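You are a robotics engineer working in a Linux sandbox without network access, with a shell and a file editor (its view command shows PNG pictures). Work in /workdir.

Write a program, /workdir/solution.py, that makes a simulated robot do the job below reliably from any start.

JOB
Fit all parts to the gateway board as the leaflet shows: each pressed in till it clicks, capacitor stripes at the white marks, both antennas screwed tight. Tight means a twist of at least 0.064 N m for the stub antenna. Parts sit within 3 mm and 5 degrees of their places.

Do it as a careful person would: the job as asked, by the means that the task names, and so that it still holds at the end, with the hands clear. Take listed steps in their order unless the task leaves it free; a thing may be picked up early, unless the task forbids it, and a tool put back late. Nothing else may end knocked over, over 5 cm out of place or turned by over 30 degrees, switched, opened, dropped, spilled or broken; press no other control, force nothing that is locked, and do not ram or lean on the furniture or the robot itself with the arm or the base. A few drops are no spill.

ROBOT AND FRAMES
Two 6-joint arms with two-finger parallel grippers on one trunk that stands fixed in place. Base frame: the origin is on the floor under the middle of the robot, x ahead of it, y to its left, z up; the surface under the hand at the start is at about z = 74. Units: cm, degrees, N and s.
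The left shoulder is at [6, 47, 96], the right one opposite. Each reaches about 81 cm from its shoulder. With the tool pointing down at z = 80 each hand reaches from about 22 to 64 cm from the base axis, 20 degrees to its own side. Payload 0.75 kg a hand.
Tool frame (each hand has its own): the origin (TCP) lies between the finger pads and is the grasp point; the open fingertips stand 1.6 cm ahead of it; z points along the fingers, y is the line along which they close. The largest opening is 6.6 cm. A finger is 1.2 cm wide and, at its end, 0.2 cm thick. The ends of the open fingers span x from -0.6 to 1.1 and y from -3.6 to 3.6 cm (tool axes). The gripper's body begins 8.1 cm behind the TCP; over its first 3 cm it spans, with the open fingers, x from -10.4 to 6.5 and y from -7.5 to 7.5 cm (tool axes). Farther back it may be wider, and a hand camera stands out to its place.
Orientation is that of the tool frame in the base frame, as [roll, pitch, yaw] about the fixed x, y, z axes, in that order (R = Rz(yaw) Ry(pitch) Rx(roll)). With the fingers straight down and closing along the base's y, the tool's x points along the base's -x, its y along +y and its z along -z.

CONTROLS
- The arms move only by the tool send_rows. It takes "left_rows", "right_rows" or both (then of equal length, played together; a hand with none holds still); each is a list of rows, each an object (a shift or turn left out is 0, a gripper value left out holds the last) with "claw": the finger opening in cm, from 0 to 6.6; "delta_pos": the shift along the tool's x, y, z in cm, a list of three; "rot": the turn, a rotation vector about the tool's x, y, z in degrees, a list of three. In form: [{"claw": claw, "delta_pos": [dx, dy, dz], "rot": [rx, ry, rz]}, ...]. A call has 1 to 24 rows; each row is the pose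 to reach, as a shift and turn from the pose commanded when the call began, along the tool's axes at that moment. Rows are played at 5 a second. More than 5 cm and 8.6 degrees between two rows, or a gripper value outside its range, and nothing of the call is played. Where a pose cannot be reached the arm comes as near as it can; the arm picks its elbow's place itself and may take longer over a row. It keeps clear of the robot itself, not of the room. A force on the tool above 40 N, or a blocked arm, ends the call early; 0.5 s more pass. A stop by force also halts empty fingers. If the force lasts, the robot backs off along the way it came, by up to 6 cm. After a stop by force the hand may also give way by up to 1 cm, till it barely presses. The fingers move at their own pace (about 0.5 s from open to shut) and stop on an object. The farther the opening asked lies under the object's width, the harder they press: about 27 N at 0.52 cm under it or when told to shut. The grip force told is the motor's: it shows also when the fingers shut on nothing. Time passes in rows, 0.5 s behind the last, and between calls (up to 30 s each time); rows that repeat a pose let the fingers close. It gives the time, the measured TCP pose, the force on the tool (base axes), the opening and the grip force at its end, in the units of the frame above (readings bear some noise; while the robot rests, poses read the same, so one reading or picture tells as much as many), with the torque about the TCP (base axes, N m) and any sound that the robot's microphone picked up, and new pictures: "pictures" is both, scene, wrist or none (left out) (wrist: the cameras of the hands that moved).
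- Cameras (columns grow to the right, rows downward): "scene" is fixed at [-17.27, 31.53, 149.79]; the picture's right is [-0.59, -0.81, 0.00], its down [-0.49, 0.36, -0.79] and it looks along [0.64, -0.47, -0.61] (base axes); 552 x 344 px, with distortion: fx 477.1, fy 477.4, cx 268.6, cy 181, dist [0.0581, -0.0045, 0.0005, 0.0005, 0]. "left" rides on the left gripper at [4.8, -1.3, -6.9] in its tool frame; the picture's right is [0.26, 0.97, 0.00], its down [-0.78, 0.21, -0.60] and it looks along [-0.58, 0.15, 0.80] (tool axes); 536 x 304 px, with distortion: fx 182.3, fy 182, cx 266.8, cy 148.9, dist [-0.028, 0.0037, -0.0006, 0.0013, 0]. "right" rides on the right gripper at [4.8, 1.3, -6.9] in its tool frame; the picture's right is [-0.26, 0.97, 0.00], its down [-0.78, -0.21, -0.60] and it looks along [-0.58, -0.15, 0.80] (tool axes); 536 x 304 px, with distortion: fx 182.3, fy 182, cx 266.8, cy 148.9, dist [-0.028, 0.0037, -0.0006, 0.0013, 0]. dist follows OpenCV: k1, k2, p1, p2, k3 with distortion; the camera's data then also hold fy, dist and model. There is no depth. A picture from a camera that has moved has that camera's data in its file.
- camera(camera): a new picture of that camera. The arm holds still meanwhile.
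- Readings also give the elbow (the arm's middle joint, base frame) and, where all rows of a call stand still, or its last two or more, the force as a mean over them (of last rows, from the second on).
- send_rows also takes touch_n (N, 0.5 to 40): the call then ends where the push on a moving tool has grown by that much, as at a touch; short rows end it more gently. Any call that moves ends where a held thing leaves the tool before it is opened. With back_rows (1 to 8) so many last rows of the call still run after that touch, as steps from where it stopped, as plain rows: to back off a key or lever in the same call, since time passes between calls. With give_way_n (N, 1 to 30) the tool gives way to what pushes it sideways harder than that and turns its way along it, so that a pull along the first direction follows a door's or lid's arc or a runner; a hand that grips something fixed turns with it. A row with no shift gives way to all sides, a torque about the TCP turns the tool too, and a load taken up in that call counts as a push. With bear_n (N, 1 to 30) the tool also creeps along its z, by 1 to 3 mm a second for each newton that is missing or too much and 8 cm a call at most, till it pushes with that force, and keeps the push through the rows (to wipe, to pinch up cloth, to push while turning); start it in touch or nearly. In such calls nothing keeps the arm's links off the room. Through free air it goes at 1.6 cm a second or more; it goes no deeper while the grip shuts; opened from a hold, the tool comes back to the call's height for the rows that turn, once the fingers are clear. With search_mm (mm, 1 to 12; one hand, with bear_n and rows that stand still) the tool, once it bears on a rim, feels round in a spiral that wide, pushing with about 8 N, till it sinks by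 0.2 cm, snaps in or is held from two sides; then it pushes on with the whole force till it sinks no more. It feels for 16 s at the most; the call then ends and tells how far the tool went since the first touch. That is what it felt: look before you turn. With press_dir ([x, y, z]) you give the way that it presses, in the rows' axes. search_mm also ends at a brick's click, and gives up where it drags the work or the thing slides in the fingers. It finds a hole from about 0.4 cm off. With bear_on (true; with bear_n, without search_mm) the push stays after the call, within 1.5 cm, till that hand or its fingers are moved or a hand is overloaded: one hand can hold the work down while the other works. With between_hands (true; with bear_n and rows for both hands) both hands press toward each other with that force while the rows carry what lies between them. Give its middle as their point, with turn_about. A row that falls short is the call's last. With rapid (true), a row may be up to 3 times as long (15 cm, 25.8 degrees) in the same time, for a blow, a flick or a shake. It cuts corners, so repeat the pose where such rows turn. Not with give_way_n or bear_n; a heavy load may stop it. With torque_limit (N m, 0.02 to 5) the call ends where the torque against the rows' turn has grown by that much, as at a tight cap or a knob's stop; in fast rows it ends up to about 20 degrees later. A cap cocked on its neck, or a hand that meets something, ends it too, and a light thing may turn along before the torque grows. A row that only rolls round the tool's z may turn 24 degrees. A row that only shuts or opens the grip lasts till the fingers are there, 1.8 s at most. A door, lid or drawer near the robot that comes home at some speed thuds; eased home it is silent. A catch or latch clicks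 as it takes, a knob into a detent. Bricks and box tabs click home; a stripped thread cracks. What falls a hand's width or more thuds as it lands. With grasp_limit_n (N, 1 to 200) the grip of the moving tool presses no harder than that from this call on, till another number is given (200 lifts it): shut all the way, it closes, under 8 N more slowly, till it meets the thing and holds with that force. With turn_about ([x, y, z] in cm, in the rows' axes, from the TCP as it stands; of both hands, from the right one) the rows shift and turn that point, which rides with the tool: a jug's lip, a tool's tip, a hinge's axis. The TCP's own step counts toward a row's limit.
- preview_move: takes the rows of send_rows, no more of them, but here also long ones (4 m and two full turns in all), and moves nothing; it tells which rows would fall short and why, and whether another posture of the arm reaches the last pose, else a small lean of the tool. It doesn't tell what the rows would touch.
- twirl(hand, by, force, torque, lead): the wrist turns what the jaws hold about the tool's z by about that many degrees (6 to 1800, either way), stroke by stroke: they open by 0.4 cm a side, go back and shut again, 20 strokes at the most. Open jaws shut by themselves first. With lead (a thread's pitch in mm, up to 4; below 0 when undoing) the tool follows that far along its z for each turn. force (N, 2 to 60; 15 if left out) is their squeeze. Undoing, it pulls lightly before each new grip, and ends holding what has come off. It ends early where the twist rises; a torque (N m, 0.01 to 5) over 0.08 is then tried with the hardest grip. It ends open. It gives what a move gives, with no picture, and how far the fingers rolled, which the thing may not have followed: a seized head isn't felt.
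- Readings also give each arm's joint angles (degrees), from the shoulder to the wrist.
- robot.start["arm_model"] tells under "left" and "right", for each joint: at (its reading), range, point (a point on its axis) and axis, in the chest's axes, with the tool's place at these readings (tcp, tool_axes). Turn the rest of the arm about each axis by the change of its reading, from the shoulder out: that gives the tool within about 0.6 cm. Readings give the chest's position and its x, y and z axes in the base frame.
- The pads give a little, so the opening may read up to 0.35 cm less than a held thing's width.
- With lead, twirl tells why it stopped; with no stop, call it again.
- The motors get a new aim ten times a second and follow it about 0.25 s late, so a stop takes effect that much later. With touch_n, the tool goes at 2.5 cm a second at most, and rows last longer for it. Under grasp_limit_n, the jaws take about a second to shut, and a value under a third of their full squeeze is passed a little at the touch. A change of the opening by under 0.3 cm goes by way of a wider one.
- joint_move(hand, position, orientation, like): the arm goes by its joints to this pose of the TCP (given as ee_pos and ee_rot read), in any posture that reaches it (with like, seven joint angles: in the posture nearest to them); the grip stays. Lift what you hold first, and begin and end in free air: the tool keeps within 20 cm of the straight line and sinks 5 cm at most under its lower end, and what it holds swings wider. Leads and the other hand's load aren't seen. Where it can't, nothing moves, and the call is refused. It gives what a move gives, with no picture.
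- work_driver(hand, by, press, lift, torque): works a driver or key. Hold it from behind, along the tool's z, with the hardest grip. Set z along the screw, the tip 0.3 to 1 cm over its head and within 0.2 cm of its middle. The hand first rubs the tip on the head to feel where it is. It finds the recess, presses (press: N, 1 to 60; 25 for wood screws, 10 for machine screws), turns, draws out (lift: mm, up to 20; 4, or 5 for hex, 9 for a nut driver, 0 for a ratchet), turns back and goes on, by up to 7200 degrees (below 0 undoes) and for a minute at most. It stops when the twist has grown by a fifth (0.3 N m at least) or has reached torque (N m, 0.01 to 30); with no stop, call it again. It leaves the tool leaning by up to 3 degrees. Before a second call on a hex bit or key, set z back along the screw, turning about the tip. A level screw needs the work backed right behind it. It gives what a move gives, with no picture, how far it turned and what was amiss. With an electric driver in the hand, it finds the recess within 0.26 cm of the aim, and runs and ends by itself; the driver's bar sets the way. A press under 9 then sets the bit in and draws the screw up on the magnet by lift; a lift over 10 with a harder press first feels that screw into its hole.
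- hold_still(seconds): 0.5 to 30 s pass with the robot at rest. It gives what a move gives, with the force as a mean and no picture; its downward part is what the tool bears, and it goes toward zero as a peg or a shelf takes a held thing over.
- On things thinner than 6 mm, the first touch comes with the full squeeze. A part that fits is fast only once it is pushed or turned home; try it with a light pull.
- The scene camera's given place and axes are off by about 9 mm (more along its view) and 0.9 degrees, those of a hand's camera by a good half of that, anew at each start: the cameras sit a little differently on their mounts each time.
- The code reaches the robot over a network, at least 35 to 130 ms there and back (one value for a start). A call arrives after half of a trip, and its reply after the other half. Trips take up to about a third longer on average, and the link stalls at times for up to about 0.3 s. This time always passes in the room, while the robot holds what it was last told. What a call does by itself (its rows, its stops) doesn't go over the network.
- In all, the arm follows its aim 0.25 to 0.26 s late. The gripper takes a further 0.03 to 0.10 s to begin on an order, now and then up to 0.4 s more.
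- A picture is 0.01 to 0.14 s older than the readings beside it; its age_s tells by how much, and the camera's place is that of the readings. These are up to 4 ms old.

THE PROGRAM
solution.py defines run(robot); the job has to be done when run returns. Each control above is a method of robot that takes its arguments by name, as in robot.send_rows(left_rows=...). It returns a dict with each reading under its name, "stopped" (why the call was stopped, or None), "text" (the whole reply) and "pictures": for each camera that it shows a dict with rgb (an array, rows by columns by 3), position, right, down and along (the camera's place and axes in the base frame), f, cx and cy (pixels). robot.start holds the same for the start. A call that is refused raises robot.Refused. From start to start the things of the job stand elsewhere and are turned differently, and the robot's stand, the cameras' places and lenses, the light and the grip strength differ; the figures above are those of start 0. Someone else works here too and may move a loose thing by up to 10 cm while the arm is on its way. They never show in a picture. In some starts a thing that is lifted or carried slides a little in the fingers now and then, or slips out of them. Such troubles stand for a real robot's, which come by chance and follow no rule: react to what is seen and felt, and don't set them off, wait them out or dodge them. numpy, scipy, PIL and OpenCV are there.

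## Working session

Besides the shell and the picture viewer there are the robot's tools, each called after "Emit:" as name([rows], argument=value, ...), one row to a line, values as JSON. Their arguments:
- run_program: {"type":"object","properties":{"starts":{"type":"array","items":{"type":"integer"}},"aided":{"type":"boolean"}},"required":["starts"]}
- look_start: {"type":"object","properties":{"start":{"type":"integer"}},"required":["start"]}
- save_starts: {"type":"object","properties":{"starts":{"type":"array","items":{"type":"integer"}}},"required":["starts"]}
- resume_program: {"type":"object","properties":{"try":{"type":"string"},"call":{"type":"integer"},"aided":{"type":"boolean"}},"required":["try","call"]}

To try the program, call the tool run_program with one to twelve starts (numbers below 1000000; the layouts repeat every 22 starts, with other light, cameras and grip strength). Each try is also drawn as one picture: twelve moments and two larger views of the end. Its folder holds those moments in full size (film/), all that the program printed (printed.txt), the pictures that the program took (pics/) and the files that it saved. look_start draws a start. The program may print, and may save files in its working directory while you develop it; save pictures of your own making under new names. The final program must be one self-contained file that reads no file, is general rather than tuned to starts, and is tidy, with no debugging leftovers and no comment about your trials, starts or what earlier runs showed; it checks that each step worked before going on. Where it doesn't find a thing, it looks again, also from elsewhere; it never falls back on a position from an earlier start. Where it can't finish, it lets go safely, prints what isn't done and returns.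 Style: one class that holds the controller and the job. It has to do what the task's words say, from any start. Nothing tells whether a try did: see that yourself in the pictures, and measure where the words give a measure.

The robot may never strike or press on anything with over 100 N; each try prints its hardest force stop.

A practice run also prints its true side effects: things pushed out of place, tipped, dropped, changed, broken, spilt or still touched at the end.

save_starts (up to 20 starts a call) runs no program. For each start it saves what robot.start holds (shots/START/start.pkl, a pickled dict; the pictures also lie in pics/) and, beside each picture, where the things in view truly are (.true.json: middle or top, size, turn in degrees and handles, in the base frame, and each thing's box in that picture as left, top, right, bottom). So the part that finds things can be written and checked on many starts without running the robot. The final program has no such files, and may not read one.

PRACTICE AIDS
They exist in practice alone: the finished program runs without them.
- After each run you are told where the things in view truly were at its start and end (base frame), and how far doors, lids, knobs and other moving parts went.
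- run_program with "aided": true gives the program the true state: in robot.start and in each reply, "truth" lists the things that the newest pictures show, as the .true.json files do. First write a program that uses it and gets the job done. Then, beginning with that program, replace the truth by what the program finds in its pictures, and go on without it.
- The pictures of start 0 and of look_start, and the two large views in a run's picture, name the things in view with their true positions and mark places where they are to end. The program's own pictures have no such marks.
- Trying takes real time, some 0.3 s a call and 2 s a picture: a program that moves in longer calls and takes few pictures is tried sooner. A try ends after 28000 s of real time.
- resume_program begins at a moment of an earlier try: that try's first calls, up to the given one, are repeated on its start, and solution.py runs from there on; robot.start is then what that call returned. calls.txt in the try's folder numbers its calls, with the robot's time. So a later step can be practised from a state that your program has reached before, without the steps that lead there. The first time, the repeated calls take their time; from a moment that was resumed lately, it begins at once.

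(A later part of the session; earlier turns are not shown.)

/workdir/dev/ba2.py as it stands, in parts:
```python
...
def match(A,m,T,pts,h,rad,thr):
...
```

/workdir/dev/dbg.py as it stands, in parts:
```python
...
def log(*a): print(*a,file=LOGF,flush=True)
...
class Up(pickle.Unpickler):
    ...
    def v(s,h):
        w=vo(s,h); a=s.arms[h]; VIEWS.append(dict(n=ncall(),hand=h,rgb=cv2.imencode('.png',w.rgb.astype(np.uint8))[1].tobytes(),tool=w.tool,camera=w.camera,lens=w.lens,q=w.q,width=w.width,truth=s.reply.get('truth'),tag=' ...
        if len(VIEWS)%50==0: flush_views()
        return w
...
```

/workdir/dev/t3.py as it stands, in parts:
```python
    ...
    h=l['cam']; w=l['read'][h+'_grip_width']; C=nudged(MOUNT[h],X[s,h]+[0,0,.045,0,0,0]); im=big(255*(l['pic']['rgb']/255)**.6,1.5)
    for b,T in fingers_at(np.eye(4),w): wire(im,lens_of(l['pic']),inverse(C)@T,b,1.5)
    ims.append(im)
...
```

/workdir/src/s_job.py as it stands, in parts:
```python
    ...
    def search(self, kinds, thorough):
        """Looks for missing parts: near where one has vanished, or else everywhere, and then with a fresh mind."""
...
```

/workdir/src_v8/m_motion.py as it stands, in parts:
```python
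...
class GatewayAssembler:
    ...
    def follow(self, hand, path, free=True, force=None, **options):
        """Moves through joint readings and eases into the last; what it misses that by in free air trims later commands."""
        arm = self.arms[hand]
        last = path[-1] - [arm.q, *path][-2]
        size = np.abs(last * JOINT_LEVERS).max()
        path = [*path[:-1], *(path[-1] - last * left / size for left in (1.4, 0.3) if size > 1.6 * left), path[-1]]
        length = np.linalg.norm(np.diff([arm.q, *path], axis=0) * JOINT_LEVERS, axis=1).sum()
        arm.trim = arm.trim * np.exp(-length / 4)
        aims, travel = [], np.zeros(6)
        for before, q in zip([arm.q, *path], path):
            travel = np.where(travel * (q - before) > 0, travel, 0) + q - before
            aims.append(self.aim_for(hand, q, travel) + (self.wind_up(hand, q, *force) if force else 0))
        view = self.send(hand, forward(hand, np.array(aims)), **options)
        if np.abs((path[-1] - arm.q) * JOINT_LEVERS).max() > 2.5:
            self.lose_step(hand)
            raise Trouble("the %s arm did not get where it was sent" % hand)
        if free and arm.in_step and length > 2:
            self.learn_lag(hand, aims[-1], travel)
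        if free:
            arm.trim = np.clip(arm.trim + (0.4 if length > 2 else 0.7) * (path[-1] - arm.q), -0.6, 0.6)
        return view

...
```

Emit:
run_program(starts=[59,60,61,62,66,67,68,69,70,71,76,85], aided=true)

```text
start 59: the program ran to its end; ended at 2120 s after 1122 calls; force stops 0; side effects: none; picture: runs/032_start59/film.png
truly, at the start (base frame, cm): medium shield can middle [63.9, 8.5, 74.6], turned -170.0 degrees; small shield can middle [34.7, -23.6, 74.6], turned -173.0 degrees; long shield can middle [50.0, 12.7, 75.1], turned -3.0 degrees; heat sink middle [63.9, -32.2, 75.0], turned -9.0 degrees; heat sink middle [28.6, 20.7, 75.0], turned 94.0 degrees; blade fuse middle [67.4, -53.0, 74.2], turned 131.0 degrees; blade fuse middle [31.5, 6.9, 74.2], turned -17.0 degrees; three-way terminal plug middle [27.7, -47.3, 75.2], turned -175.0 degrees; four-way terminal plug middle [36.0, -13.5, 75.2], turned 82.0 degrees; five-way terminal plug middle [41.7, -69.1, 75.2], turned -86.0 degrees; plug-in relay middle [35.4, -0.8, 75.7], turned -148.0 degrees; plug-in relay middle [45.4, -47.0, 76.2], turned -103.0 degrees; plug-in relay middle [54.1, 0.6, 76.2], turned 131.0 degrees; capacitor middle [68.6, -41.4, 75.1], turned 98.0 degrees; capacitor middle [38.3, -41.7, 75.1], turned 40.0 degrees; radio card middle [54.8, -44.1, 75.1], turned 167.0 degrees
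truly, at the end (base frame, cm): medium shield can middle [53.8, -14.0, 77.2], turned -90.0 degrees; small shield can middle [53.8, -19.2, 77.2], turned -180.0 degrees; long shield can middle [53.8, -25.2, 77.2], turned 90.0 degrees; heat sink middle [48.0, -21.6, 77.9], turned -90.0 degrees; heat sink middle [48.0, -16.2, 77.9], turned -90.0 degrees; three-way terminal plug middle [42.0, -8.4, 77.9], turned -90.0 degrees; four-way terminal plug middle [42.0, -12.4, 77.9], turned -90.0 degrees; five-way terminal plug middle [42.0, -17.3, 77.9], turned -90.0 degrees; plug-in relay middle [42.4, -32.2, 78.5], turned 90.0 degrees; plug-in relay middle [42.4, -29.6, 78.6], turned 90.0 degrees; plug-in relay middle [42.5, -27.0, 78.5], turned 90.0 degrees; capacitor middle [48.0, -11.5, 77.8], turned -90.0 degrees; capacitor middle [48.1, -8.1, 77.9], turned -90.0 degrees; radio card middle [48.0, -26.8, 78.5], turned -90.0 degrees; radio card middle [48.0, -31.4, 78.6], turned -90.0 degrees; stub antenna middle [54.0, -8.0, 79.9], turned 6.0 degrees
All parts clicked in, and both antennas are tight.
t 2119.9 seated 19

start 60: the program ran to its end; ended at 2440 s after 1364 calls; force stops 0; side effects: none; picture: runs/032_start60/film.png
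truly, at the start (base frame, cm): medium shield can middle [34.5, 0.2, 74.6], turned -119.0 degrees; small shield can middle [62.1, -5.2, 74.6], turned -168.0 degrees; long shield can middle [33.2, 13.7, 74.6], turned -101.0 degrees; heat sink middle [31.7, -31.3, 75.0], turned 154.0 degrees; heat sink middle [31.7, 21.8, 75.0], turned -97.0 degrees; blade fuse middle [69.3, -47.0, 74.2], turned -82.0 degrees; blade fuse middle [52.7, 19.5, 74.7], turned 36.0 degrees; three-way terminal plug middle [43.1, -29.3, 75.7], turned -122.0 degrees; four-way terminal plug middle [39.6, 20.0, 75.6], turned 161.0 degrees; five-way terminal plug middle [35.7, -57.8, 75.2], turned -164.0 degrees; plug-in relay middle [45.5, 27.5, 76.2], turned -148.0 degrees; plug-in relay middle [47.2, -63.4, 75.7], turned 2.0 degrees; plug-in relay middle [29.4, -7.9, 75.7], turned 177.0 degrees; capacitor middle [64.8, -23.3, 75.1], turned 39.0 degrees; capacitor middle [34.0, -13.9, 75.1], turned -101.0 degrees; radio card middle [59.9, -43.2, 74.9], turned 17.0 degrees
truly, at the end (base frame, cm): medium shield can middle [53.8, -4.0, 77.2], turned -90.0 degrees; small shield can middle [53.8, -9.2, 77.2], turned 90.0 degrees; long shield can middle [53.8, -15.2, 77.2], turned -90.0 degrees; heat sink middle [48.0, -11.6, 77.9], turned 90.0 degrees; heat sink middle [48.0, -6.2, 77.9], turned -90.0 degrees; three-way terminal plug middle [41.9, 1.6, 78.0], turned -90.0 degrees; four-way terminal plug middle [41.9, -2.5, 77.9], turned -89.0 degrees; five-way terminal plug middle [41.9, -7.3, 77.9], turned -90.0 degrees; plug-in relay middle [42.3, -22.2, 78.5], turned 90.0 degrees; plug-in relay middle [42.3, -19.6, 78.5], turned -90.0 degrees; plug-in relay middle [42.3, -17.0, 78.5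], turned 90.0 degrees; capacitor middle [48.0, 1.9, 77.8], turned -90.0 degrees; capacitor middle [48.0, -1.5, 77.8], turned -90.0 degrees; radio card middle [48.0, -16.8, 78.5], turned -90.0 degrees; radio card middle [48.0, -21.4, 78.5], turned -90.0 degrees; stub antenna middle [54.0, 2.0, 79.9], turned -14.0 degrees
All parts clicked in, and both antennas are tight.
t 2440.0 seated 19

start 61: the program ran to its end; ended at 1474 s after 864 calls; force stops 1, the hardest at 40 N; side effects: gate plug four is still touched; picture: runs/032_start61/film.png
truly, at the start (base frame, cm): medium shield can middle [58.4, 12.8, 75.1], turned 90.0 degrees; small shield can middle [54.0, -60.8, 75.1], turned -157.0 degrees; long shield can middle [29.6, 7.5, 74.6], turned 161.0 degrees; heat sink middle [70.9, -43.8, 75.0], turned -135.0 degrees; heat sink middle [50.7, 17.6, 75.5], turned -144.0 degrees; blade fuse middle [28.8, -45.1, 74.2], turned -153.0 degrees; blade fuse middle [39.4, 4.5, 74.5], turned 6.0 degrees; three-way terminal plug middle [62.0, -26.5, 75.2], turned 111.0 degrees; four-way terminal plug middle [61.9, -10.4, 75.2], turned 59.0 degrees; five-way terminal plug middle [61.8, -60.2, 75.2], turned 110.0 degrees; plug-in relay middle [62.7, 5.8, 74.8], turned -117.0 degrees; plug-in relay middle [33.9, -62.9, 75.7], turned 74.0 degrees; plug-in relay middle [35.4, -8.0, 75.7], turned 152.0 degrees; capacitor middle [57.9, -38.7, 75.6], turned -10.0 degrees; capacitor middle [30.0, -33.0, 75.1], turned 72.0 degrees; radio card middle [39.4, -44.2, 74.9], turned 81.0 degrees
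truly, at the end (base frame, cm): medium shield can middle [51.4, -27.8, 78.8], turned -80.0 degrees; small shield can middle [52.2, -32.9, 78.0], turned -81.0 degrees; long shield can middle [53.2, -38.7, 77.1], turned 100.0 degrees; heat sink middle [46.0, -31.0, 79.0], turned -82.0 degrees; heat sink middle [46.9, -36.2, 78.1], turned -81.0 degrees; blade fuse middle [41.3, -37.1, 77.9], turned -80.0 degrees; blade fuse middle [41.8, -39.7, 77.5], turned -80.0 degrees; four-way terminal plug middle [41.7, -12.6, 79.1], turned -90.0 degrees; five-way terminal plug middle [40.2, -33.1, 78.7], turned -80.0 degrees; plug-in relay middle [62.7, 5.8, 74.8], turned -117.0 degrees; plug-in relay middle [33.9, -62.9, 75.7], turned 74.0 degrees; plug-in relay middle [35.4, -8.0, 75.7], turned 152.0 degrees; capacitor middle [65.3, -35.8, 75.1], turned 35.0 degrees; capacitor middle [30.0, -33.0, 75.1], turned 72.0 degrees; radio card middle [35.4, -43.9, 74.6], turned 121.0 degrees; radio card middle [42.8, 10.0, 75.2], turned 19.0 degrees
ENOUGH
t 1474.2 seated 8

start 62: the program ran to its end; ended at 2723 s after 1447 calls; force stops 0; side effects: none; picture: runs/032_start62/film.png
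truly, at the start (base frame, cm): medium shield can middle [40.6, -1.1, 74.6], turned -77.0 degrees; small shield can middle [70.7, -23.9, 74.6], turned 138.0 degrees; long shield can middle [38.2, -19.7, 74.6], turned 123.0 degrees; heat sink middle [50.6, -71.2, 75.3], turned -137.0 degrees; heat sink middle [51.3, 6.5, 75.5], turned -170.0 degrees; blade fuse middle [53.5, -55.1, 74.7], turned -62.0 degrees; blade fuse middle [51.4, -0.1, 74.7], turned 59.0 degrees; three-way terminal plug middle [29.7, -39.6, 75.2], turned -152.0 degrees; four-way terminal plug middle [69.2, -17.2, 75.2], turned -36.0 degrees; five-way terminal plug middle [68.8, -40.8, 75.2], turned -35.0 degrees; plug-in relay middle [35.2, 20.2, 75.7], turned 170.0 degrees; plug-in relay middle [49.3, -64.8, 76.2], turned 1.0 degrees; plug-in relay middle [54.2, 14.9, 76.2], turned 67.0 degrees; capacitor middle [53.5, -52.1, 75.6], turned -142.0 degrees; capacitor middle [29.2, -28.6, 75.1], turned -175.0 degrees; radio card middle [52.3, -64.2, 75.5], turned 11.0 degrees
truly, at the end (base frame, cm): medium shield can middle [58.8, -19.0, 77.2], turned -90.0 degrees; small shield can middle [58.8, -24.2, 77.2], turned 179.0 degrees; long shield can middle [58.8, -30.2, 77.2], turned 90.0 degrees; heat sink middle [53.0, -21.2, 77.9], turned -90.0 degrees; heat sink middle [53.0, -26.6, 77.9], turned -90.0 degrees; blade fuse middle [47.3, -26.6, 77.8], turned -90.0 degrees; blade fuse middle [47.3, -29.2, 77.8], turned 90.0 degrees; three-way terminal plug middle [46.9, -13.4, 77.9], turned -90.0 degrees; four-way terminal plug middle [46.9, -17.5, 77.9], turned -89.0 degrees; five-way terminal plug middle [46.9, -22.3, 77.9], turned -89.0 degrees; plug-in relay middle [47.3, -32.0, 78.5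], turned -90.0 degrees; plug-in relay middle [47.3, -37.2, 78.5], turned 90.0 degrees; plug-in relay middle [47.3, -34.6, 78.5], turned -90.0 degrees; capacitor middle [52.9, -16.5, 77.8], turned -90.0 degrees; capacitor middle [52.9, -13.1, 77.8], turned -90.0 degrees; radio card middle [53.0, -31.8, 78.5], turned -90.0 degrees
All parts clicked in, and both antennas are tight.
t 2723.4 seated 19

start 66: the program ran to its end; ended at 2152 s after 1203 calls; force stops 0; side effects: none; picture: runs/032_start66/film.png
truly, at the start (base frame, cm): medium shield can middle [53.1, 21.1, 74.9], turned 135.0 degrees; small shield can middle [39.7, -47.1, 74.6], turned 29.0 degrees; long shield can middle [44.9, 11.1, 75.0], turned -87.0 degrees; heat sink middle [61.7, -70.5, 75.4], turned -7.0 degrees; heat sink middle [27.8, -9.3, 75.0], turned -2.0 degrees; blade fuse middle [55.2, -55.4, 74.7], turned -122.0 degrees; blade fuse middle [57.4, -8.4, 74.6], turned -84.0 degrees; three-way terminal plug middle [66.3, -35.7, 75.2], turned 34.0 degrees; four-way terminal plug middle [68.8, -16.6, 75.2], turned -12.0 degrees; five-way terminal plug middle [46.3, -75.4, 75.2], turned 38.0 degrees; plug-in relay middle [34.9, 0.2, 75.7], turned 88.0 degrees; plug-in relay middle [29.4, -61.6, 75.7], turned 65.0 degrees; plug-in relay middle [33.6, -20.5, 75.7], turned 96.0 degrees; capacitor middle [66.4, -48.9, 75.1], turned -135.0 degrees; capacitor middle [33.8, -40.4, 75.1], turned -65.0 degrees; radio card middle [65.9, -59.2, 74.8], turned 134.0 degrees
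truly, at the end (base frame, cm): medium shield can middle [58.8, -19.0, 77.2], turned -90.0 degrees; small shield can middle [58.8, -24.2, 77.2], turned -180.0 degrees; long shield can middle [58.8, -30.2, 77.2], turned -90.0 degrees; heat sink middle [53.0, -26.6, 77.9], turned 89.0 degrees; heat sink middle [53.0, -21.2, 77.9], turned 90.0 degrees; blade fuse middle [47.4, -26.6, 77.8], turned -90.0 degrees; blade fuse middle [47.4, -29.2, 77.8], turned -90.0 degrees; three-way terminal plug middle [46.9, -13.5, 77.9], turned -90.0 degrees; four-way terminal plug middle [46.9, -17.6, 77.9], turned -90.0 degrees; five-way terminal plug middle [46.9, -22.3, 77.9], turned -90.0 degrees; plug-in relay middle [47.4, -34.6, 78.5], turned 90.0 degrees; plug-in relay middle [47.4, -32.0, 78.5], turned 90.0 degrees; plug-in relay middle [47.4, -37.2, 78.5], turned -90.0 degrees; capacitor middle [53.0, -13.1, 77.8], turned -90.0 degrees; capacitor middle [53.0, -16.5, 77.8], turned -90.0 degrees; radio card middle [53.0, -31.8, 78.6], turned -90.0 degrees
All parts clicked in, and both antennas are tight.
t 2152.3 seated 19

start 67: the program ran to its end; ended at 2165 s after 1185 calls; force stops 0; side effects: none; picture: runs/032_start67/film.png
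truly, at the start (base frame, cm): medium shield can middle [49.6, 20.3, 74.6], turned -151.0 degrees; small shield can middle [44.0, -75.7, 75.0], turned 128.0 degrees; long shield can middle [60.8, 3.9, 74.9], turned 37.0 degrees; heat sink middle [67.7, -52.5, 75.0], turned -16.0 degrees; heat sink middle [49.5, 3.3, 75.5], turned -75.0 degrees; blade fuse middle [30.9, -31.5, 74.2], turned 113.0 degrees; blade fuse middle [35.8, -38.5, 74.2], turned -142.0 degrees; three-way terminal plug middle [33.3, -64.0, 75.2], turned -55.0 degrees; four-way terminal plug middle [55.7, 18.9, 75.2], turned -78.0 degrees; five-way terminal plug middle [63.0, -42.1, 75.2], turned -118.0 degrees; plug-in relay middle [53.7, -3.9, 76.2], turned 158.0 degrees; plug-in relay middle [46.7, -47.5, 75.2], turned 90.0 degrees; plug-in relay middle [62.1, -6.4, 75.7], turned -148.0 degrees; capacitor middle [51.3, -52.6, 76.2], turned 26.0 degrees; capacitor middle [30.6, -51.6, 75.1], turned 127.0 degrees; radio card middle [50.7, -59.5, 75.1], turned -103.0 degrees
truly, at the end (base frame, cm): medium shield can middle [53.8, -24.0, 77.2], turned -90.0 degrees; small shield can middle [53.8, -29.2, 77.2], turned -90.0 degrees; long shield can middle [53.8, -35.2, 77.2], turned 90.0 degrees; heat sink middle [48.0, -26.2, 77.9], turned -90.0 degrees; heat sink middle [48.0, -31.6, 77.9], turned -90.0 degrees; blade fuse middle [42.4, -31.6, 77.7], turned -90.0 degrees; three-way terminal plug middle [42.0, -18.4, 77.9], turned -89.0 degrees; four-way terminal plug middle [42.0, -22.5, 78.0], turned -91.0 degrees; five-way terminal plug middle [42.0, -27.4, 78.1], turned -90.0 degrees; plug-in relay middle [42.4, -37.0, 78.5], turned -90.0 degrees; plug-in relay middle [42.4, -42.2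, 78.5], turned 90.0 degrees; plug-in relay middle [42.4, -39.6, 78.5], turned 90.0 degrees; capacitor middle [48.1, -18.1, 78.0], turned -90.0 degrees; capacitor middle [48.0, -21.5, 77.8], turned -90.0 degrees; radio card middle [48.0, -36.8, 78.5], turned -90.0 degrees; radio card middle [48.0, -41.4, 78.5], turned -90.0 degrees
All parts clicked in, and both antennas are tight.
t 2164.8 seated 19

start 68: the program ran to its end; ended at 2423 s after 1315 calls; force stops 1, the hardest at 40 N; side effects: none; picture: runs/032_start68/film.png
truly, at the start (base frame, cm): medium shield can middle [36.1, 17.8, 74.6], turned -134.0 degrees; small shield can middle [46.8, -54.0, 75.1], turned 144.0 degrees; long shield can middle [27.5, 2.3, 74.6], turned -160.0 degrees; heat sink middle [34.5, -59.7, 75.0], turned 116.0 degrees; heat sink middle [61.9, -13.0, 75.0], turned 52.0 degrees; blade fuse middle [60.6, -38.3, 74.2], turned 34.0 degrees; blade fuse middle [52.1, -13.4, 74.6], turned -59.0 degrees; three-way terminal plug middle [33.6, -27.6, 75.2], turned -117.0 degrees; four-way terminal plug middle [50.8, -2.2, 75.7], turned 89.0 degrees; five-way terminal plug middle [66.3, -66.8, 75.2], turned -57.0 degrees; plug-in relay middle [51.0, 18.7, 75.7], turned 62.0 degrees; plug-in relay middle [29.8, -76.5, 75.7], turned 0.0 degrees; plug-in relay middle [44.7, 11.0, 76.3], turned 179.0 degrees; capacitor middle [57.2, -61.6, 75.6], turned -26.0 degrees; capacitor middle [51.4, -53.3, 75.6], turned -14.0 degrees; radio card middle [51.1, -47.4, 75.3], turned 80.0 degrees
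truly, at the end (base frame, cm): medium shield can middle [53.8, -24.0, 77.2], turned 90.0 degrees; small shield can middle [53.8, -29.2, 77.2], turned 0.0 degrees; long shield can middle [53.8, -35.2, 77.2], turned -90.0 degrees; heat sink middle [48.0, -31.6, 77.9], turned 90.0 degrees; heat sink middle [48.0, -26.2, 77.9], turned -89.0 degrees; blade fuse middle [42.3, -31.6, 77.9], turned -90.0 degrees; blade fuse middle [42.3, -34.2, 77.8], turned -90.0 degrees; three-way terminal plug middle [41.9, -18.5, 77.9], turned -90.0 degrees; four-way terminal plug middle [41.9, -22.5, 77.9], turned -91.0 degrees; five-way terminal plug middle [41.9, -27.3, 77.9], turned -89.0 degrees; plug-in relay middle [42.4, -42.3, 78.6], turned 90.0 degrees; plug-in relay middle [42.4, -39.6, 78.6], turned 90.0 degrees; plug-in relay middle [42.4, -37.0, 78.5], turned 90.0 degrees; capacitor middle [48.0, -18.1, 77.9], turned -90.0 degrees; capacitor middle [47.9, -21.5, 77.8], turned -90.0 degrees; radio card middle [48.0, -36.9, 78.5], turned -90.0 degrees
All parts clicked in, and both antennas are tight.
t 2423.0 seated 19

start 69: the program ran to its end; ended at 2225 s after 1202 calls; force stops 0; side effects: none; picture: runs/032_start69/film.png
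truly, at the start (base frame, cm): medium shield can middle [51.9, 5.4, 75.1], turned 94.0 degrees; small shield can middle [60.4, -38.8, 74.9], turned -29.0 degrees; long shield can middle [66.0, -17.8, 74.6], turned -95.0 degrees; heat sink middle [36.0, -70.0, 75.0], turned -5.0 degrees; heat sink middle [34.2, 23.5, 75.0], turned -5.0 degrees; blade fuse middle [32.0, -23.7, 74.2], turned -51.0 degrees; blade fuse middle [49.0, 26.6, 74.2], turned -78.0 degrees; three-way terminal plug middle [52.8, -44.1, 75.7], turned 15.0 degrees; four-way terminal plug middle [61.8, 7.3, 74.7], turned 88.0 degrees; five-way terminal plug middle [40.5, -58.2, 75.7], turned 162.0 degrees; plug-in relay middle [48.4, 13.6, 76.2], turned -74.0 degrees; plug-in relay middle [29.5, -47.3, 75.7], turned -22.0 degrees; plug-in relay middle [31.4, -11.1, 75.7], turned -131.0 degrees; capacitor middle [72.4, -38.0, 75.1], turned -68.0 degrees; capacitor middle [57.3, -39.6, 75.7], turned -29.0 degrees; radio card middle [46.0, -49.5, 75.1], turned -125.0 degrees
truly, at the end (base frame, cm): medium shield can middle [53.8, -14.0, 77.2], turned -90.0 degrees; small shield can middle [53.8, -19.2, 77.2], turned 0.0 degrees; long shield can middle [53.8, -25.2, 77.2], turned -90.0 degrees; heat sink middle [48.0, -16.2, 77.9], turned -90.0 degrees; heat sink middle [48.0, -21.6, 77.9], turned -90.0 degrees; blade fuse middle [42.4, -21.6, 77.8], turned -90.0 degrees; three-way terminal plug middle [41.9, -8.4, 77.9], turned -90.0 degrees; four-way terminal plug middle [41.9, -12.5, 77.9], turned -90.0 degrees; five-way terminal plug middle [41.9, -17.3, 78.0], turned -90.0 degrees; plug-in relay middle [42.4, -27.0, 78.5], turned -90.0 degrees; plug-in relay middle [42.4, -32.2, 78.5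], turned 90.0 degrees; plug-in relay middle [42.4, -29.6, 78.5], turned -90.0 degrees; capacitor middle [48.0, -8.1, 77.9], turned -90.0 degrees; capacitor middle [48.0, -11.5, 77.9], turned -90.0 degrees; radio card middle [48.0, -26.8, 78.5], turned -90.0 degrees; radio card middle [48.0, -31.4, 78.5], turned -90.0 degrees
ENOUGH
t 2224.4 seated 19

start 70: the program ran to its end; ended at 2157 s after 1200 calls; force stops 0; side effects: none; picture: runs/032_start70/film.png
truly, at the start (base frame, cm): medium shield can middle [39.2, 14.5, 74.6], turned -100.0 degrees; small shield can middle [59.4, -71.0, 75.1], turned 154.0 degrees; long shield can middle [68.3, -41.8, 74.6], turned 142.0 degrees; heat sink middle [30.4, -54.4, 75.0], turned 57.0 degrees; heat sink middle [59.6, 16.9, 75.3], turned 85.0 degrees; blade fuse middle [75.4, -52.5, 74.2], turned -115.0 degrees; blade fuse middle [50.4, 5.2, 74.7], turned 151.0 degrees; three-way terminal plug middle [57.9, -60.6, 75.7], turned -63.0 degrees; four-way terminal plug middle [51.0, 11.3, 75.7], turned -104.0 degrees; five-way terminal plug middle [74.5, -45.2, 75.2], turned -43.0 degrees; plug-in relay middle [34.3, -19.8, 75.7], turned 170.0 degrees; plug-in relay middle [56.5, -50.3, 76.2], turned -45.0 degrees; plug-in relay middle [37.5, -33.5, 75.7], turned -165.0 degrees; capacitor middle [61.4, -51.3, 76.5], turned -94.0 degrees; capacitor middle [53.0, -46.9, 75.1], turned 92.0 degrees; radio card middle [37.8, -63.1, 74.6], turned -25.0 degrees
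truly, at the end (base frame, cm): medium shield can middle [58.8, -24.0, 77.2], turned 90.0 degrees; small shield can middle [58.8, -29.2, 77.2], turned -90.0 degrees; long shield can middle [58.8, -35.2, 77.2], turned -90.0 degrees; heat sink middle [53.0, -31.6, 77.9], turned -90.0 degrees; heat sink middle [53.0, -26.2, 77.9], turned -89.0 degrees; blade fuse middle [47.4, -31.6, 77.8], turned -90.0 degrees; blade fuse middle [47.4, -34.2, 77.7], turned -90.0 degrees; three-way terminal plug middle [46.9, -18.4, 78.0], turned -90.0 degrees; four-way terminal plug middle [46.9, -22.6, 77.9], turned -90.0 degrees; five-way terminal plug middle [47.0, -27.3, 78.1], turned -90.0 degrees; plug-in relay middle [47.4, -42.2, 78.5], turned 90.0 degrees; plug-in relay middle [47.4, -37.0, 78.5], turned -90.0 degrees; plug-in relay middle [47.4, -39.6, 78.5], turned -90.0 degrees; capacitor middle [53.0, -21.5, 77.9], turned -90.0 degrees; capacitor middle [53.0, -18.1, 77.8], turned -90.0 degrees; radio card middle [53.0, -36.8, 78.5], turned -90.0 degrees
All parts clicked in, and both antennas are tight.
t 2156.7 seated 19

start 71: the program ran to its end; ended at 1885 s after 1043 calls; force stops 1, the hardest at 40 N; side effects: none; picture: runs/032_start71/film.png
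truly, at the start (base frame, cm): medium shield can middle [69.8, -26.5, 74.6], turned -134.0 degrees; small shield can middle [51.1, -79.5, 75.1], turned 122.0 degrees; long shield can middle [68.3, -11.5, 74.6], turned 27.0 degrees; heat sink middle [66.4, -83.5, 75.0], turned 139.0 degrees; heat sink middle [30.1, -21.0, 75.0], turned 88.0 degrees; blade fuse middle [25.9, -62.5, 74.2], turned -50.0 degrees; blade fuse middle [42.6, -28.2, 74.6], turned -13.0 degrees; three-way terminal plug middle [70.0, -36.4, 75.2], turned 76.0 degrees; four-way terminal plug middle [38.0, -14.1, 75.2], turned -117.0 degrees; five-way terminal plug middle [58.9, -68.4, 75.7], turned -129.0 degrees; plug-in relay middle [51.0, -1.3, 76.2], turned 72.0 degrees; plug-in relay middle [41.3, -82.8, 75.7], turned -106.0 degrees; plug-in relay middle [54.9, 14.2, 75.7], turned -67.0 degrees; capacitor middle [65.2, -63.6, 75.1], turned -10.0 degrees; capacitor middle [55.9, -58.6, 76.2], turned -45.0 degrees; radio card middle [30.3, -74.7, 74.6], turned -112.0 degrees
truly, at the end (base frame, cm): medium shield can middle [58.8, -28.9, 77.2], turned -90.0 degrees; small shield can middle [58.8, -34.1, 77.2], turned -90.0 degrees; long shield can middle [58.8, -40.1, 77.2], turned 90.0 degrees; heat sink middle [53.0, -31.1, 77.9], turned -91.0 degrees; heat sink middle [53.0, -36.5, 77.9], turned 90.0 degrees; three-way terminal plug middle [47.0, -23.4, 77.9], turned -90.0 degrees; four-way terminal plug middle [47.0, -27.4, 78.0], turned -90.0 degrees; five-way terminal plug middle [47.0, -32.3, 78.0], turned -90.0 degrees; plug-in relay middle [47.4, -44.6, 78.5], turned 90.0 degrees; plug-in relay middle [47.4, -42.0, 78.5], turned -90.0 degrees; plug-in relay middle [47.4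, -47.2, 78.5], turned -90.0 degrees; capacitor middle [53.0, -26.4, 77.8], turned -90.0 degrees; capacitor middle [53.0, -23.1, 77.8], turned -90.0 degrees; radio card middle [53.0, -41.7, 78.6], turned -90.0 degrees; radio card middle [53.0, -46.4, 78.5], turned -90.0 degrees; stub antenna middle [59.0, -22.9, 79.9], turned -55.0 degrees
All parts clicked in, and both antennas are tight.
t 1884.8 seated 19

start 76: the program ran to its end; ended at 2356 s after 1309 calls; force stops 0; side effects: none; picture: runs/032_start76/film.png
truly, at the start (base frame, cm): medium shield can middle [33.5, 13.1, 74.6], turned 105.0 degrees; small shield can middle [30.5, -55.0, 74.6], turned -62.0 degrees; long shield can middle [65.7, -8.2, 74.6], turned -140.0 degrees; heat sink middle [55.0, -53.0, 75.5], turned -178.0 degrees; heat sink middle [58.5, 8.7, 75.5], turned -88.0 degrees; blade fuse middle [65.1, -42.3, 74.2], turned -14.0 degrees; three-way terminal plug middle [48.9, -63.8, 75.7], turned -146.0 degrees; four-way terminal plug middle [56.6, 1.6, 75.7], turned 43.0 degrees; five-way terminal plug middle [69.1, -28.2, 75.2], turned 104.0 degrees; plug-in relay middle [43.8, 27.0, 75.7], turned 20.0 degrees; plug-in relay middle [51.2, -68.7, 76.2], turned 0.0 degrees; plug-in relay middle [54.6, 24.8, 75.2], turned 167.0 degrees; capacitor middle [60.5, -53.1, 76.4], turned -90.0 degrees; capacitor middle [35.3, -41.9, 75.1], turned 73.0 degrees; radio card middle [35.9, -74.9, 74.6], turned 137.0 degrees; radio card middle [43.6, -2.2, 74.6], turned 104.0 degrees
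truly, at the end (base frame, cm): medium shield can middle [58.8, -19.0, 77.2], turned 89.0 degrees; small shield can middle [58.8, -24.2, 77.2], turned -180.0 degrees; long shield can middle [58.8, -30.2, 77.2], turned -90.0 degrees; heat sink middle [53.0, -21.2, 77.9], turned 90.0 degrees; heat sink middle [53.0, -26.6, 77.9], turned -90.0 degrees; blade fuse middle [47.3, -26.6, 77.8], turned -90.0 degrees; blade fuse middle [47.4, -29.2, 77.8], turned -90.0 degrees; three-way terminal plug middle [47.0, -13.4, 77.9], turned -90.0 degrees; four-way terminal plug middle [47.0, -17.5, 77.9], turned -89.0 degrees; five-way terminal plug middle [47.0, -22.3, 77.9], turned -91.0 degrees; plug-in relay middle [47.4, -34.6, 78.5], turned 90.0 degrees; plug-in relay middle [47.4, -32.0, 78.5], turned -90.0 degrees; plug-in relay middle [47.3, -37.2, 78.6], turned -90.0 degrees; capacitor middle [52.9, -16.5, 77.9], turned -90.0 degrees; capacitor middle [53.0, -13.1, 77.8], turned -90.0 degrees; radio card middle [53.0, -31.8, 78.5], turned -90.0 degrees
All parts clicked in, and both antennas are tight.
t 2356.2 seated 19

start 85: the program ran to its end; ended at 2162 s after 1236 calls; force stops 0; side effects: none; picture: runs/032_start85/film.png
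truly, at the start (base frame, cm): medium shield can middle [28.3, 17.0, 74.6], turned 145.0 degrees; small shield can middle [49.2, -81.0, 74.6], turned 120.0 degrees; long shield can middle [63.3, -39.6, 74.6], turned 18.0 degrees; heat sink middle [39.4, -74.4, 75.4], turned -19.0 degrees; heat sink middle [31.6, -15.9, 75.0], turned 26.0 degrees; blade fuse middle [63.9, -33.1, 74.2], turned -160.0 degrees; blade fuse middle [64.9, -21.0, 74.2], turned -58.0 degrees; three-way terminal plug middle [46.3, -72.4, 75.7], turned -96.0 degrees; four-way terminal plug middle [48.8, -0.6, 75.7], turned 89.0 degrees; five-way terminal plug middle [59.6, -48.5, 75.6], turned -4.0 degrees; plug-in relay middle [58.5, -2.0, 76.2], turned -157.0 degrees; plug-in relay middle [25.9, -51.0, 75.7], turned 25.0 degrees; plug-in relay middle [46.9, 17.9, 75.7], turned -25.0 degrees; capacitor middle [66.4, -63.0, 75.1], turned 26.0 degrees; capacitor middle [29.9, -47.3, 75.1], turned 28.0 degrees; radio card middle [39.4, -55.5, 74.9], turned -64.0 degrees
truly, at the end (base frame, cm): medium shield can middle [53.8, -23.9, 77.2], turned 90.0 degrees; small shield can middle [53.8, -29.1, 77.2], turned -180.0 degrees; long shield can middle [53.8, -35.1, 77.2], turned 90.0 degrees; heat sink middle [48.0, -31.6, 77.9], turned 90.0 degrees; heat sink middle [48.0, -26.2, 77.9], turned 90.0 degrees; blade fuse middle [42.4, -31.6, 77.7], turned -90.0 degrees; blade fuse middle [42.4, -34.2, 77.8], turned -90.0 degrees; three-way terminal plug middle [42.0, -18.4, 78.0], turned -90.0 degrees; four-way terminal plug middle [42.0, -22.5, 77.9], turned -90.0 degrees; five-way terminal plug middle [42.0, -27.3, 77.9], turned -90.0 degrees; plug-in relay middle [42.4, -39.5, 78.6],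 turned -90.0 degrees; plug-in relay middle [42.4, -36.9, 78.5], turned -90.0 degrees; plug-in relay middle [42.4, -42.2, 78.5], turned -90.0 degrees; capacitor middle [48.0, -18.1, 77.8], turned -90.0 degrees; capacitor middle [48.0, -21.5, 77.8], turned -90.0 degrees; radio card middle [48.0, -36.8, 78.5], turned -90.0 degrees
All parts clicked in, and both antennas are tight.
t 2161.6 seated 19
```

```bash
cd /workdir/dev; cat > t149.py <<'E'
import sys,re,glob,collections
for run in sorted(glob.glob('../runs/'+sys.argv[1]+'*')):
    h=collections.defaultdict(list); n=0
    for l in open(run+'/log.txt'):
        m=re.match(r'  #(\d+)',l)
        if m:
            n=int(m[1])
            if 'straighten' in l and 'heard' in l: last.append('<'+l.split('heard: ')[1].strip()+'>')
        if l.startswith('LEAN_OF'):
            m=re.match(r'LEAN_OF (\S+) (.*) true \[(.*)\]',l); v=[float(x) for x in re.findall(r'-?[\d.]+',m[2])]
            h[m[1]].append((f'({v[0]:.0f},{v[1]:.0f})' if v else 'None').replace('-0','0')+m[3]); last=[]
        if l.startswith('STRAIGHTEN'): h[l.split()[1]].append('P'+''.join(last)); last=[]
        if l.startswith('TIPPED'): h[l.split()[1]].append('TIP')
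    print(run[12:],'; '.join(k+' '+' '.join(v) for k,v in h.items() if any(x[0] in 'PT' or re.search(r'\)([3-9]|\d\d)$',x) for x in v)),'| nones',sum(x.startswith('None') for v in h.values() for x in v))
E
python t149.py 032
```

```text
start59 J3 (2,-1)1 (1,-2)1 TIP (-12,0)8 P (-2,2)1; J2 (2,-2)0 (0,-1)1 (-1,1)3; K1 (-1,0)1 (0,1)1 TIP (6,-1)5 P (2,0)0; C2 (0,-1)0 (0,-1)0 TIP (1,-11)10 P (-1,0)0; M1 (-4,1)1 P (0,2)0 (-4,1)0 | nones 0
start60 F2 (0,1)2 (-6,-3)0 P (2,-2)1; F1 (-6,0)2 P (-6,1)1 P (4,-7)1 P (-1,-1)1 (-7,-2)0 P (0,-2)1; K1 (-3,1)0 (-4,-2)0 P (-4,3)0 P (-4,3)0 P (2,3)0; C1 (0,-5)4 P (0,0)0 None0 (0,0)0; C2 (1,-4)4 P (-1,0)0 None0 (0,0)0; M1 (-6,-4)2 P (-4,4)0 P (1,1)0 (-3,-4)0 P None0 (-1,4)0; M2 (4,0) P (-1,-2) (4,1) P None (-2,-2) | nones 4
start61 F2 (-5,-2)2 P (0,-2)1; F1 (-6,1)0 P (-4,0)1 | nones 0
start62 J2 (0,-8)1 P (3,5)3 (1,1)2; J3 (0,-12)3 P (-3,3)2 (2,0)2; K1 (-4,2)1 P (2,2)0 (-1,2)1; M1 (-3,-4)1 P (-2,2)0 (0,4)0 | nones 0
start66 C2 (-1,0)2 (0,0)2 TIP (-2,12)12 P (0,0)0; M1 (-1,-3)0 (1,3)0 TIP (-3,1)1; M2 (4,-3)0 P (4,3)0 P (0,2) (4,-2) P (0,2) (-3,1) | nones 0
start67 F1 (3,-2)0 (-1,-2)0 TIP (2,-10)10 P (-6,3)1 P (-6,4)1 P (2,1)1; J3 (-2,-3)1 (-1,-1)0 TIP (2,-2)7; C1 (0,-1)1 (0,-1)0 TIP (-1,3)3; M1 (-4,-2)3 P (-1,3)0 (-1,2)0; M2 (3,-4) P (0,3) (-3,-1) | nones 0
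start68 K3 (1,-2)0 (0,2)0 TIP (4,0)5; C2 (0,3)0 (0,0)0 TIP (1,-11)11 P (1,4)0 P (0,0)0; M1 (-1,3)1 (-4,-3)1 P (4,3)0 P (2,3)0 (-4,-3)0 P (1,3)0; M2 (-2,-2)1 (-1,-3) TIP (-5,-4) P (0,2)0 | nones 0
start69 F2 (5,3)1 P (-1,-2)0 (-6,3)0 P (2,0)1; K1 (-4,1)0 P (-9,-1)0 P (-4,3)0 P (2,3)0 (2,3)0; M1 (2,-4)0 P (-1,3)0; M2 (2,-6) P (-1,-2) | nones 8
start70 F2 (-5,-3)1 P (0,0)1 (-5,-5)0 P (2,-1)1; F1 (-6,3)0 P (-6,3)0 P (-9,3)0 P (4,2)0 (-5,0)0; J3 (-1,-4)2 (2,-2)0 TIP; K1 (1,1)4 (2,0)1 (-5,2)1 P (2,1)0; K2 (-4,-3)0 P (0,2)0 (0,-1)0 (1,1)0; C1 (0,-3)1 (1,0)0 TIP (2,11)11 P (1,1)0; M1 (0,0)1 (1,4)1 P (-2,4)0 P (0,1)0; M2 (4,-5) P (3,-4) P (-1,-2) (4,-3) P (0,-1) | nones 0
start71 J1 (2,-1)1 (0,0)1 TIP (0,3)6; C1 (0,0)1 (0,0)0 (-2,6)6 P (0,0)0; C2 (-1,3)0 P (0,0)0 (-1,0)0 TIP (-1,0)1; M2 (0,1) (4,-3) P (0,-1) | nones 0
start76 F1 (0,0)1 (-6,-1)1 P (4,3)1; J3 (-2,0)1 (-1,-7)1 P (-3,-5)2 P (0,4)2; J2 (0,-11)6 P (0,0)1 (1,-7)1 P (-1,0)2; J1 (2,-1)1 (4,-6)5 P (0,3)2; K1 (-4,3)0 P (2,3)0 (0,3)0; K2 (1,5)1 P (2,3)0 (2,3)0; K3 (3,2)3 (1,0)2; M2 None None (4,-4) P None (-3,-3) P None (0,-4) P (-1,-2); M1 None1 None1 (-3,4)1 P None0 (-2,-3)0 P None0 (-1,-4)0 | nones 8
start85 F1 (-5,-2)0 (-2,-1)0 (-6,-1)0 P (3,1)1; J3 (0,-1)1 (0,-2)1 TIP (-4,5)5 P (0,4)2; C2 (0,2)1 (0,-2)1 TIP (0,-13)12 P (-1,0)0; M2 (4,-4) P (4,1) (4,0); M1 (1,-6)2 P (-4,3)0 P (0,2)0 (-4,2)0 P (4,3)0 P (3,2)0 P (0,2)0 | nones 0
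```

```bash
cd /workdir/dev; for r in 59 60 61 62 66 67 68 69 70 71 76 85; do ./sm2.sh 032_start$r | grep -o -E "^==.*|![0-9]+ [^;]*;|[a-z0-9-]+@[0-9x]+\(NO CLICK\)|PRESS_TOP[^,]*, [TF]|POP@[0-9]+|thud@[0-9]+|CAUGHT|SHOVE@[0-9]+" | sed 's/the //g; s/ in fingers//; s/right arm/r/; s/did not get where it was sent/short/' | cut -c1-48| tr '\n' ' '; echo; done
```

```text
== 032_start59 
== 032_start60 !1076 board cannot be made out; !1209 board cannot be made out; !1214 board cannot be made out; !1219 board cannot be made out; !1224 board cannot be made out; !1261 board cannot be made out; !1269 board cannot be made out; !1319 board cannot be made out; !1328 board cannot be made out; !1363 board cannot be made out; 
== 032_start61 CAUGHT SHOVE@232 !471 3-way plug has shifted; !526 r was stopped: stopped in row 2 (right hand !540 board cannot be made out; !548 board cannot be made out; 4-wplu@598x11(NO CLICK) !601 4-way plug does not click into J2; !613 board cannot be made out; !621 board cannot be made out; 4-wplu@713x9(NO CLICK) !728 4-way plug does not go into J2; !740 board cannot be made out; !747 board cannot be made out; !864 4-way plug does not go into J2; 
== 032_start62 POP@125 medcan@125(NO CLICK) PRESS_TOP ('medium can', T heasin@201(NO CLICK) !205 heat sink has shifted; !610 right hand lost its part; !611 r was stopped: stopped in row 1 (right hand !771 capacitor has shifted; cap@853x11(NO CLICK) !859 capacitor does not click into C2; !909 capacitor does not sit in hand as planned; !1028 left hand lost its part; 
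== 032_start66 !638 purple radio card no longer sits in hand as ant@756x5(NO CLICK) !789 antenna does not go into ANT2; !1154 red fuse is not gripped as it should be; 
== 032_start67 !477 relay has shifted; 
== 032_start68 POP@74 loncan@74(NO CLICK) !77 long can has shifted; !235 blue fuse is not gripped as it should be; !322 r was stopped: stopped in row 1 (right hand 5-wplu@406(NO CLICK) PRESS_TOP ('5-way plug', T rel@527x4(NO CLICK) rel@542(NO CLICK) CAUGHT PRESS_TOP ('relay', T !716 capacitor has turned; !847 purple radio card has been moved; 
== 032_start69 cap@593x5(NO CLICK) !596 capacitor has shifted; !800 board cannot be made out; !936 board cannot be made out; !973 board cannot be made out; !1136 board cannot be made out; !1141 board cannot be made out; !1146 board cannot be made out; !1151 board cannot be made out; !1173 board cannot be made out; !1181 board cannot be made out; !1189 board cannot be made out; !1202 board cannot be made out; 
== 032_start70 !161 heat sink has been moved; !230 blue fuse has been moved; !1143 r short; !1146 r short; 
== 032_start71 !438 capacitor has turned; POP@919 
== 032_start76 !355 3-way plug has shifted; 4-wplu@491x3(NO CLICK) PRESS_TOP ('4-way plug', T !778 board cannot be made out; 
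== 032_start85 CAUGHT CAUGHT 
```

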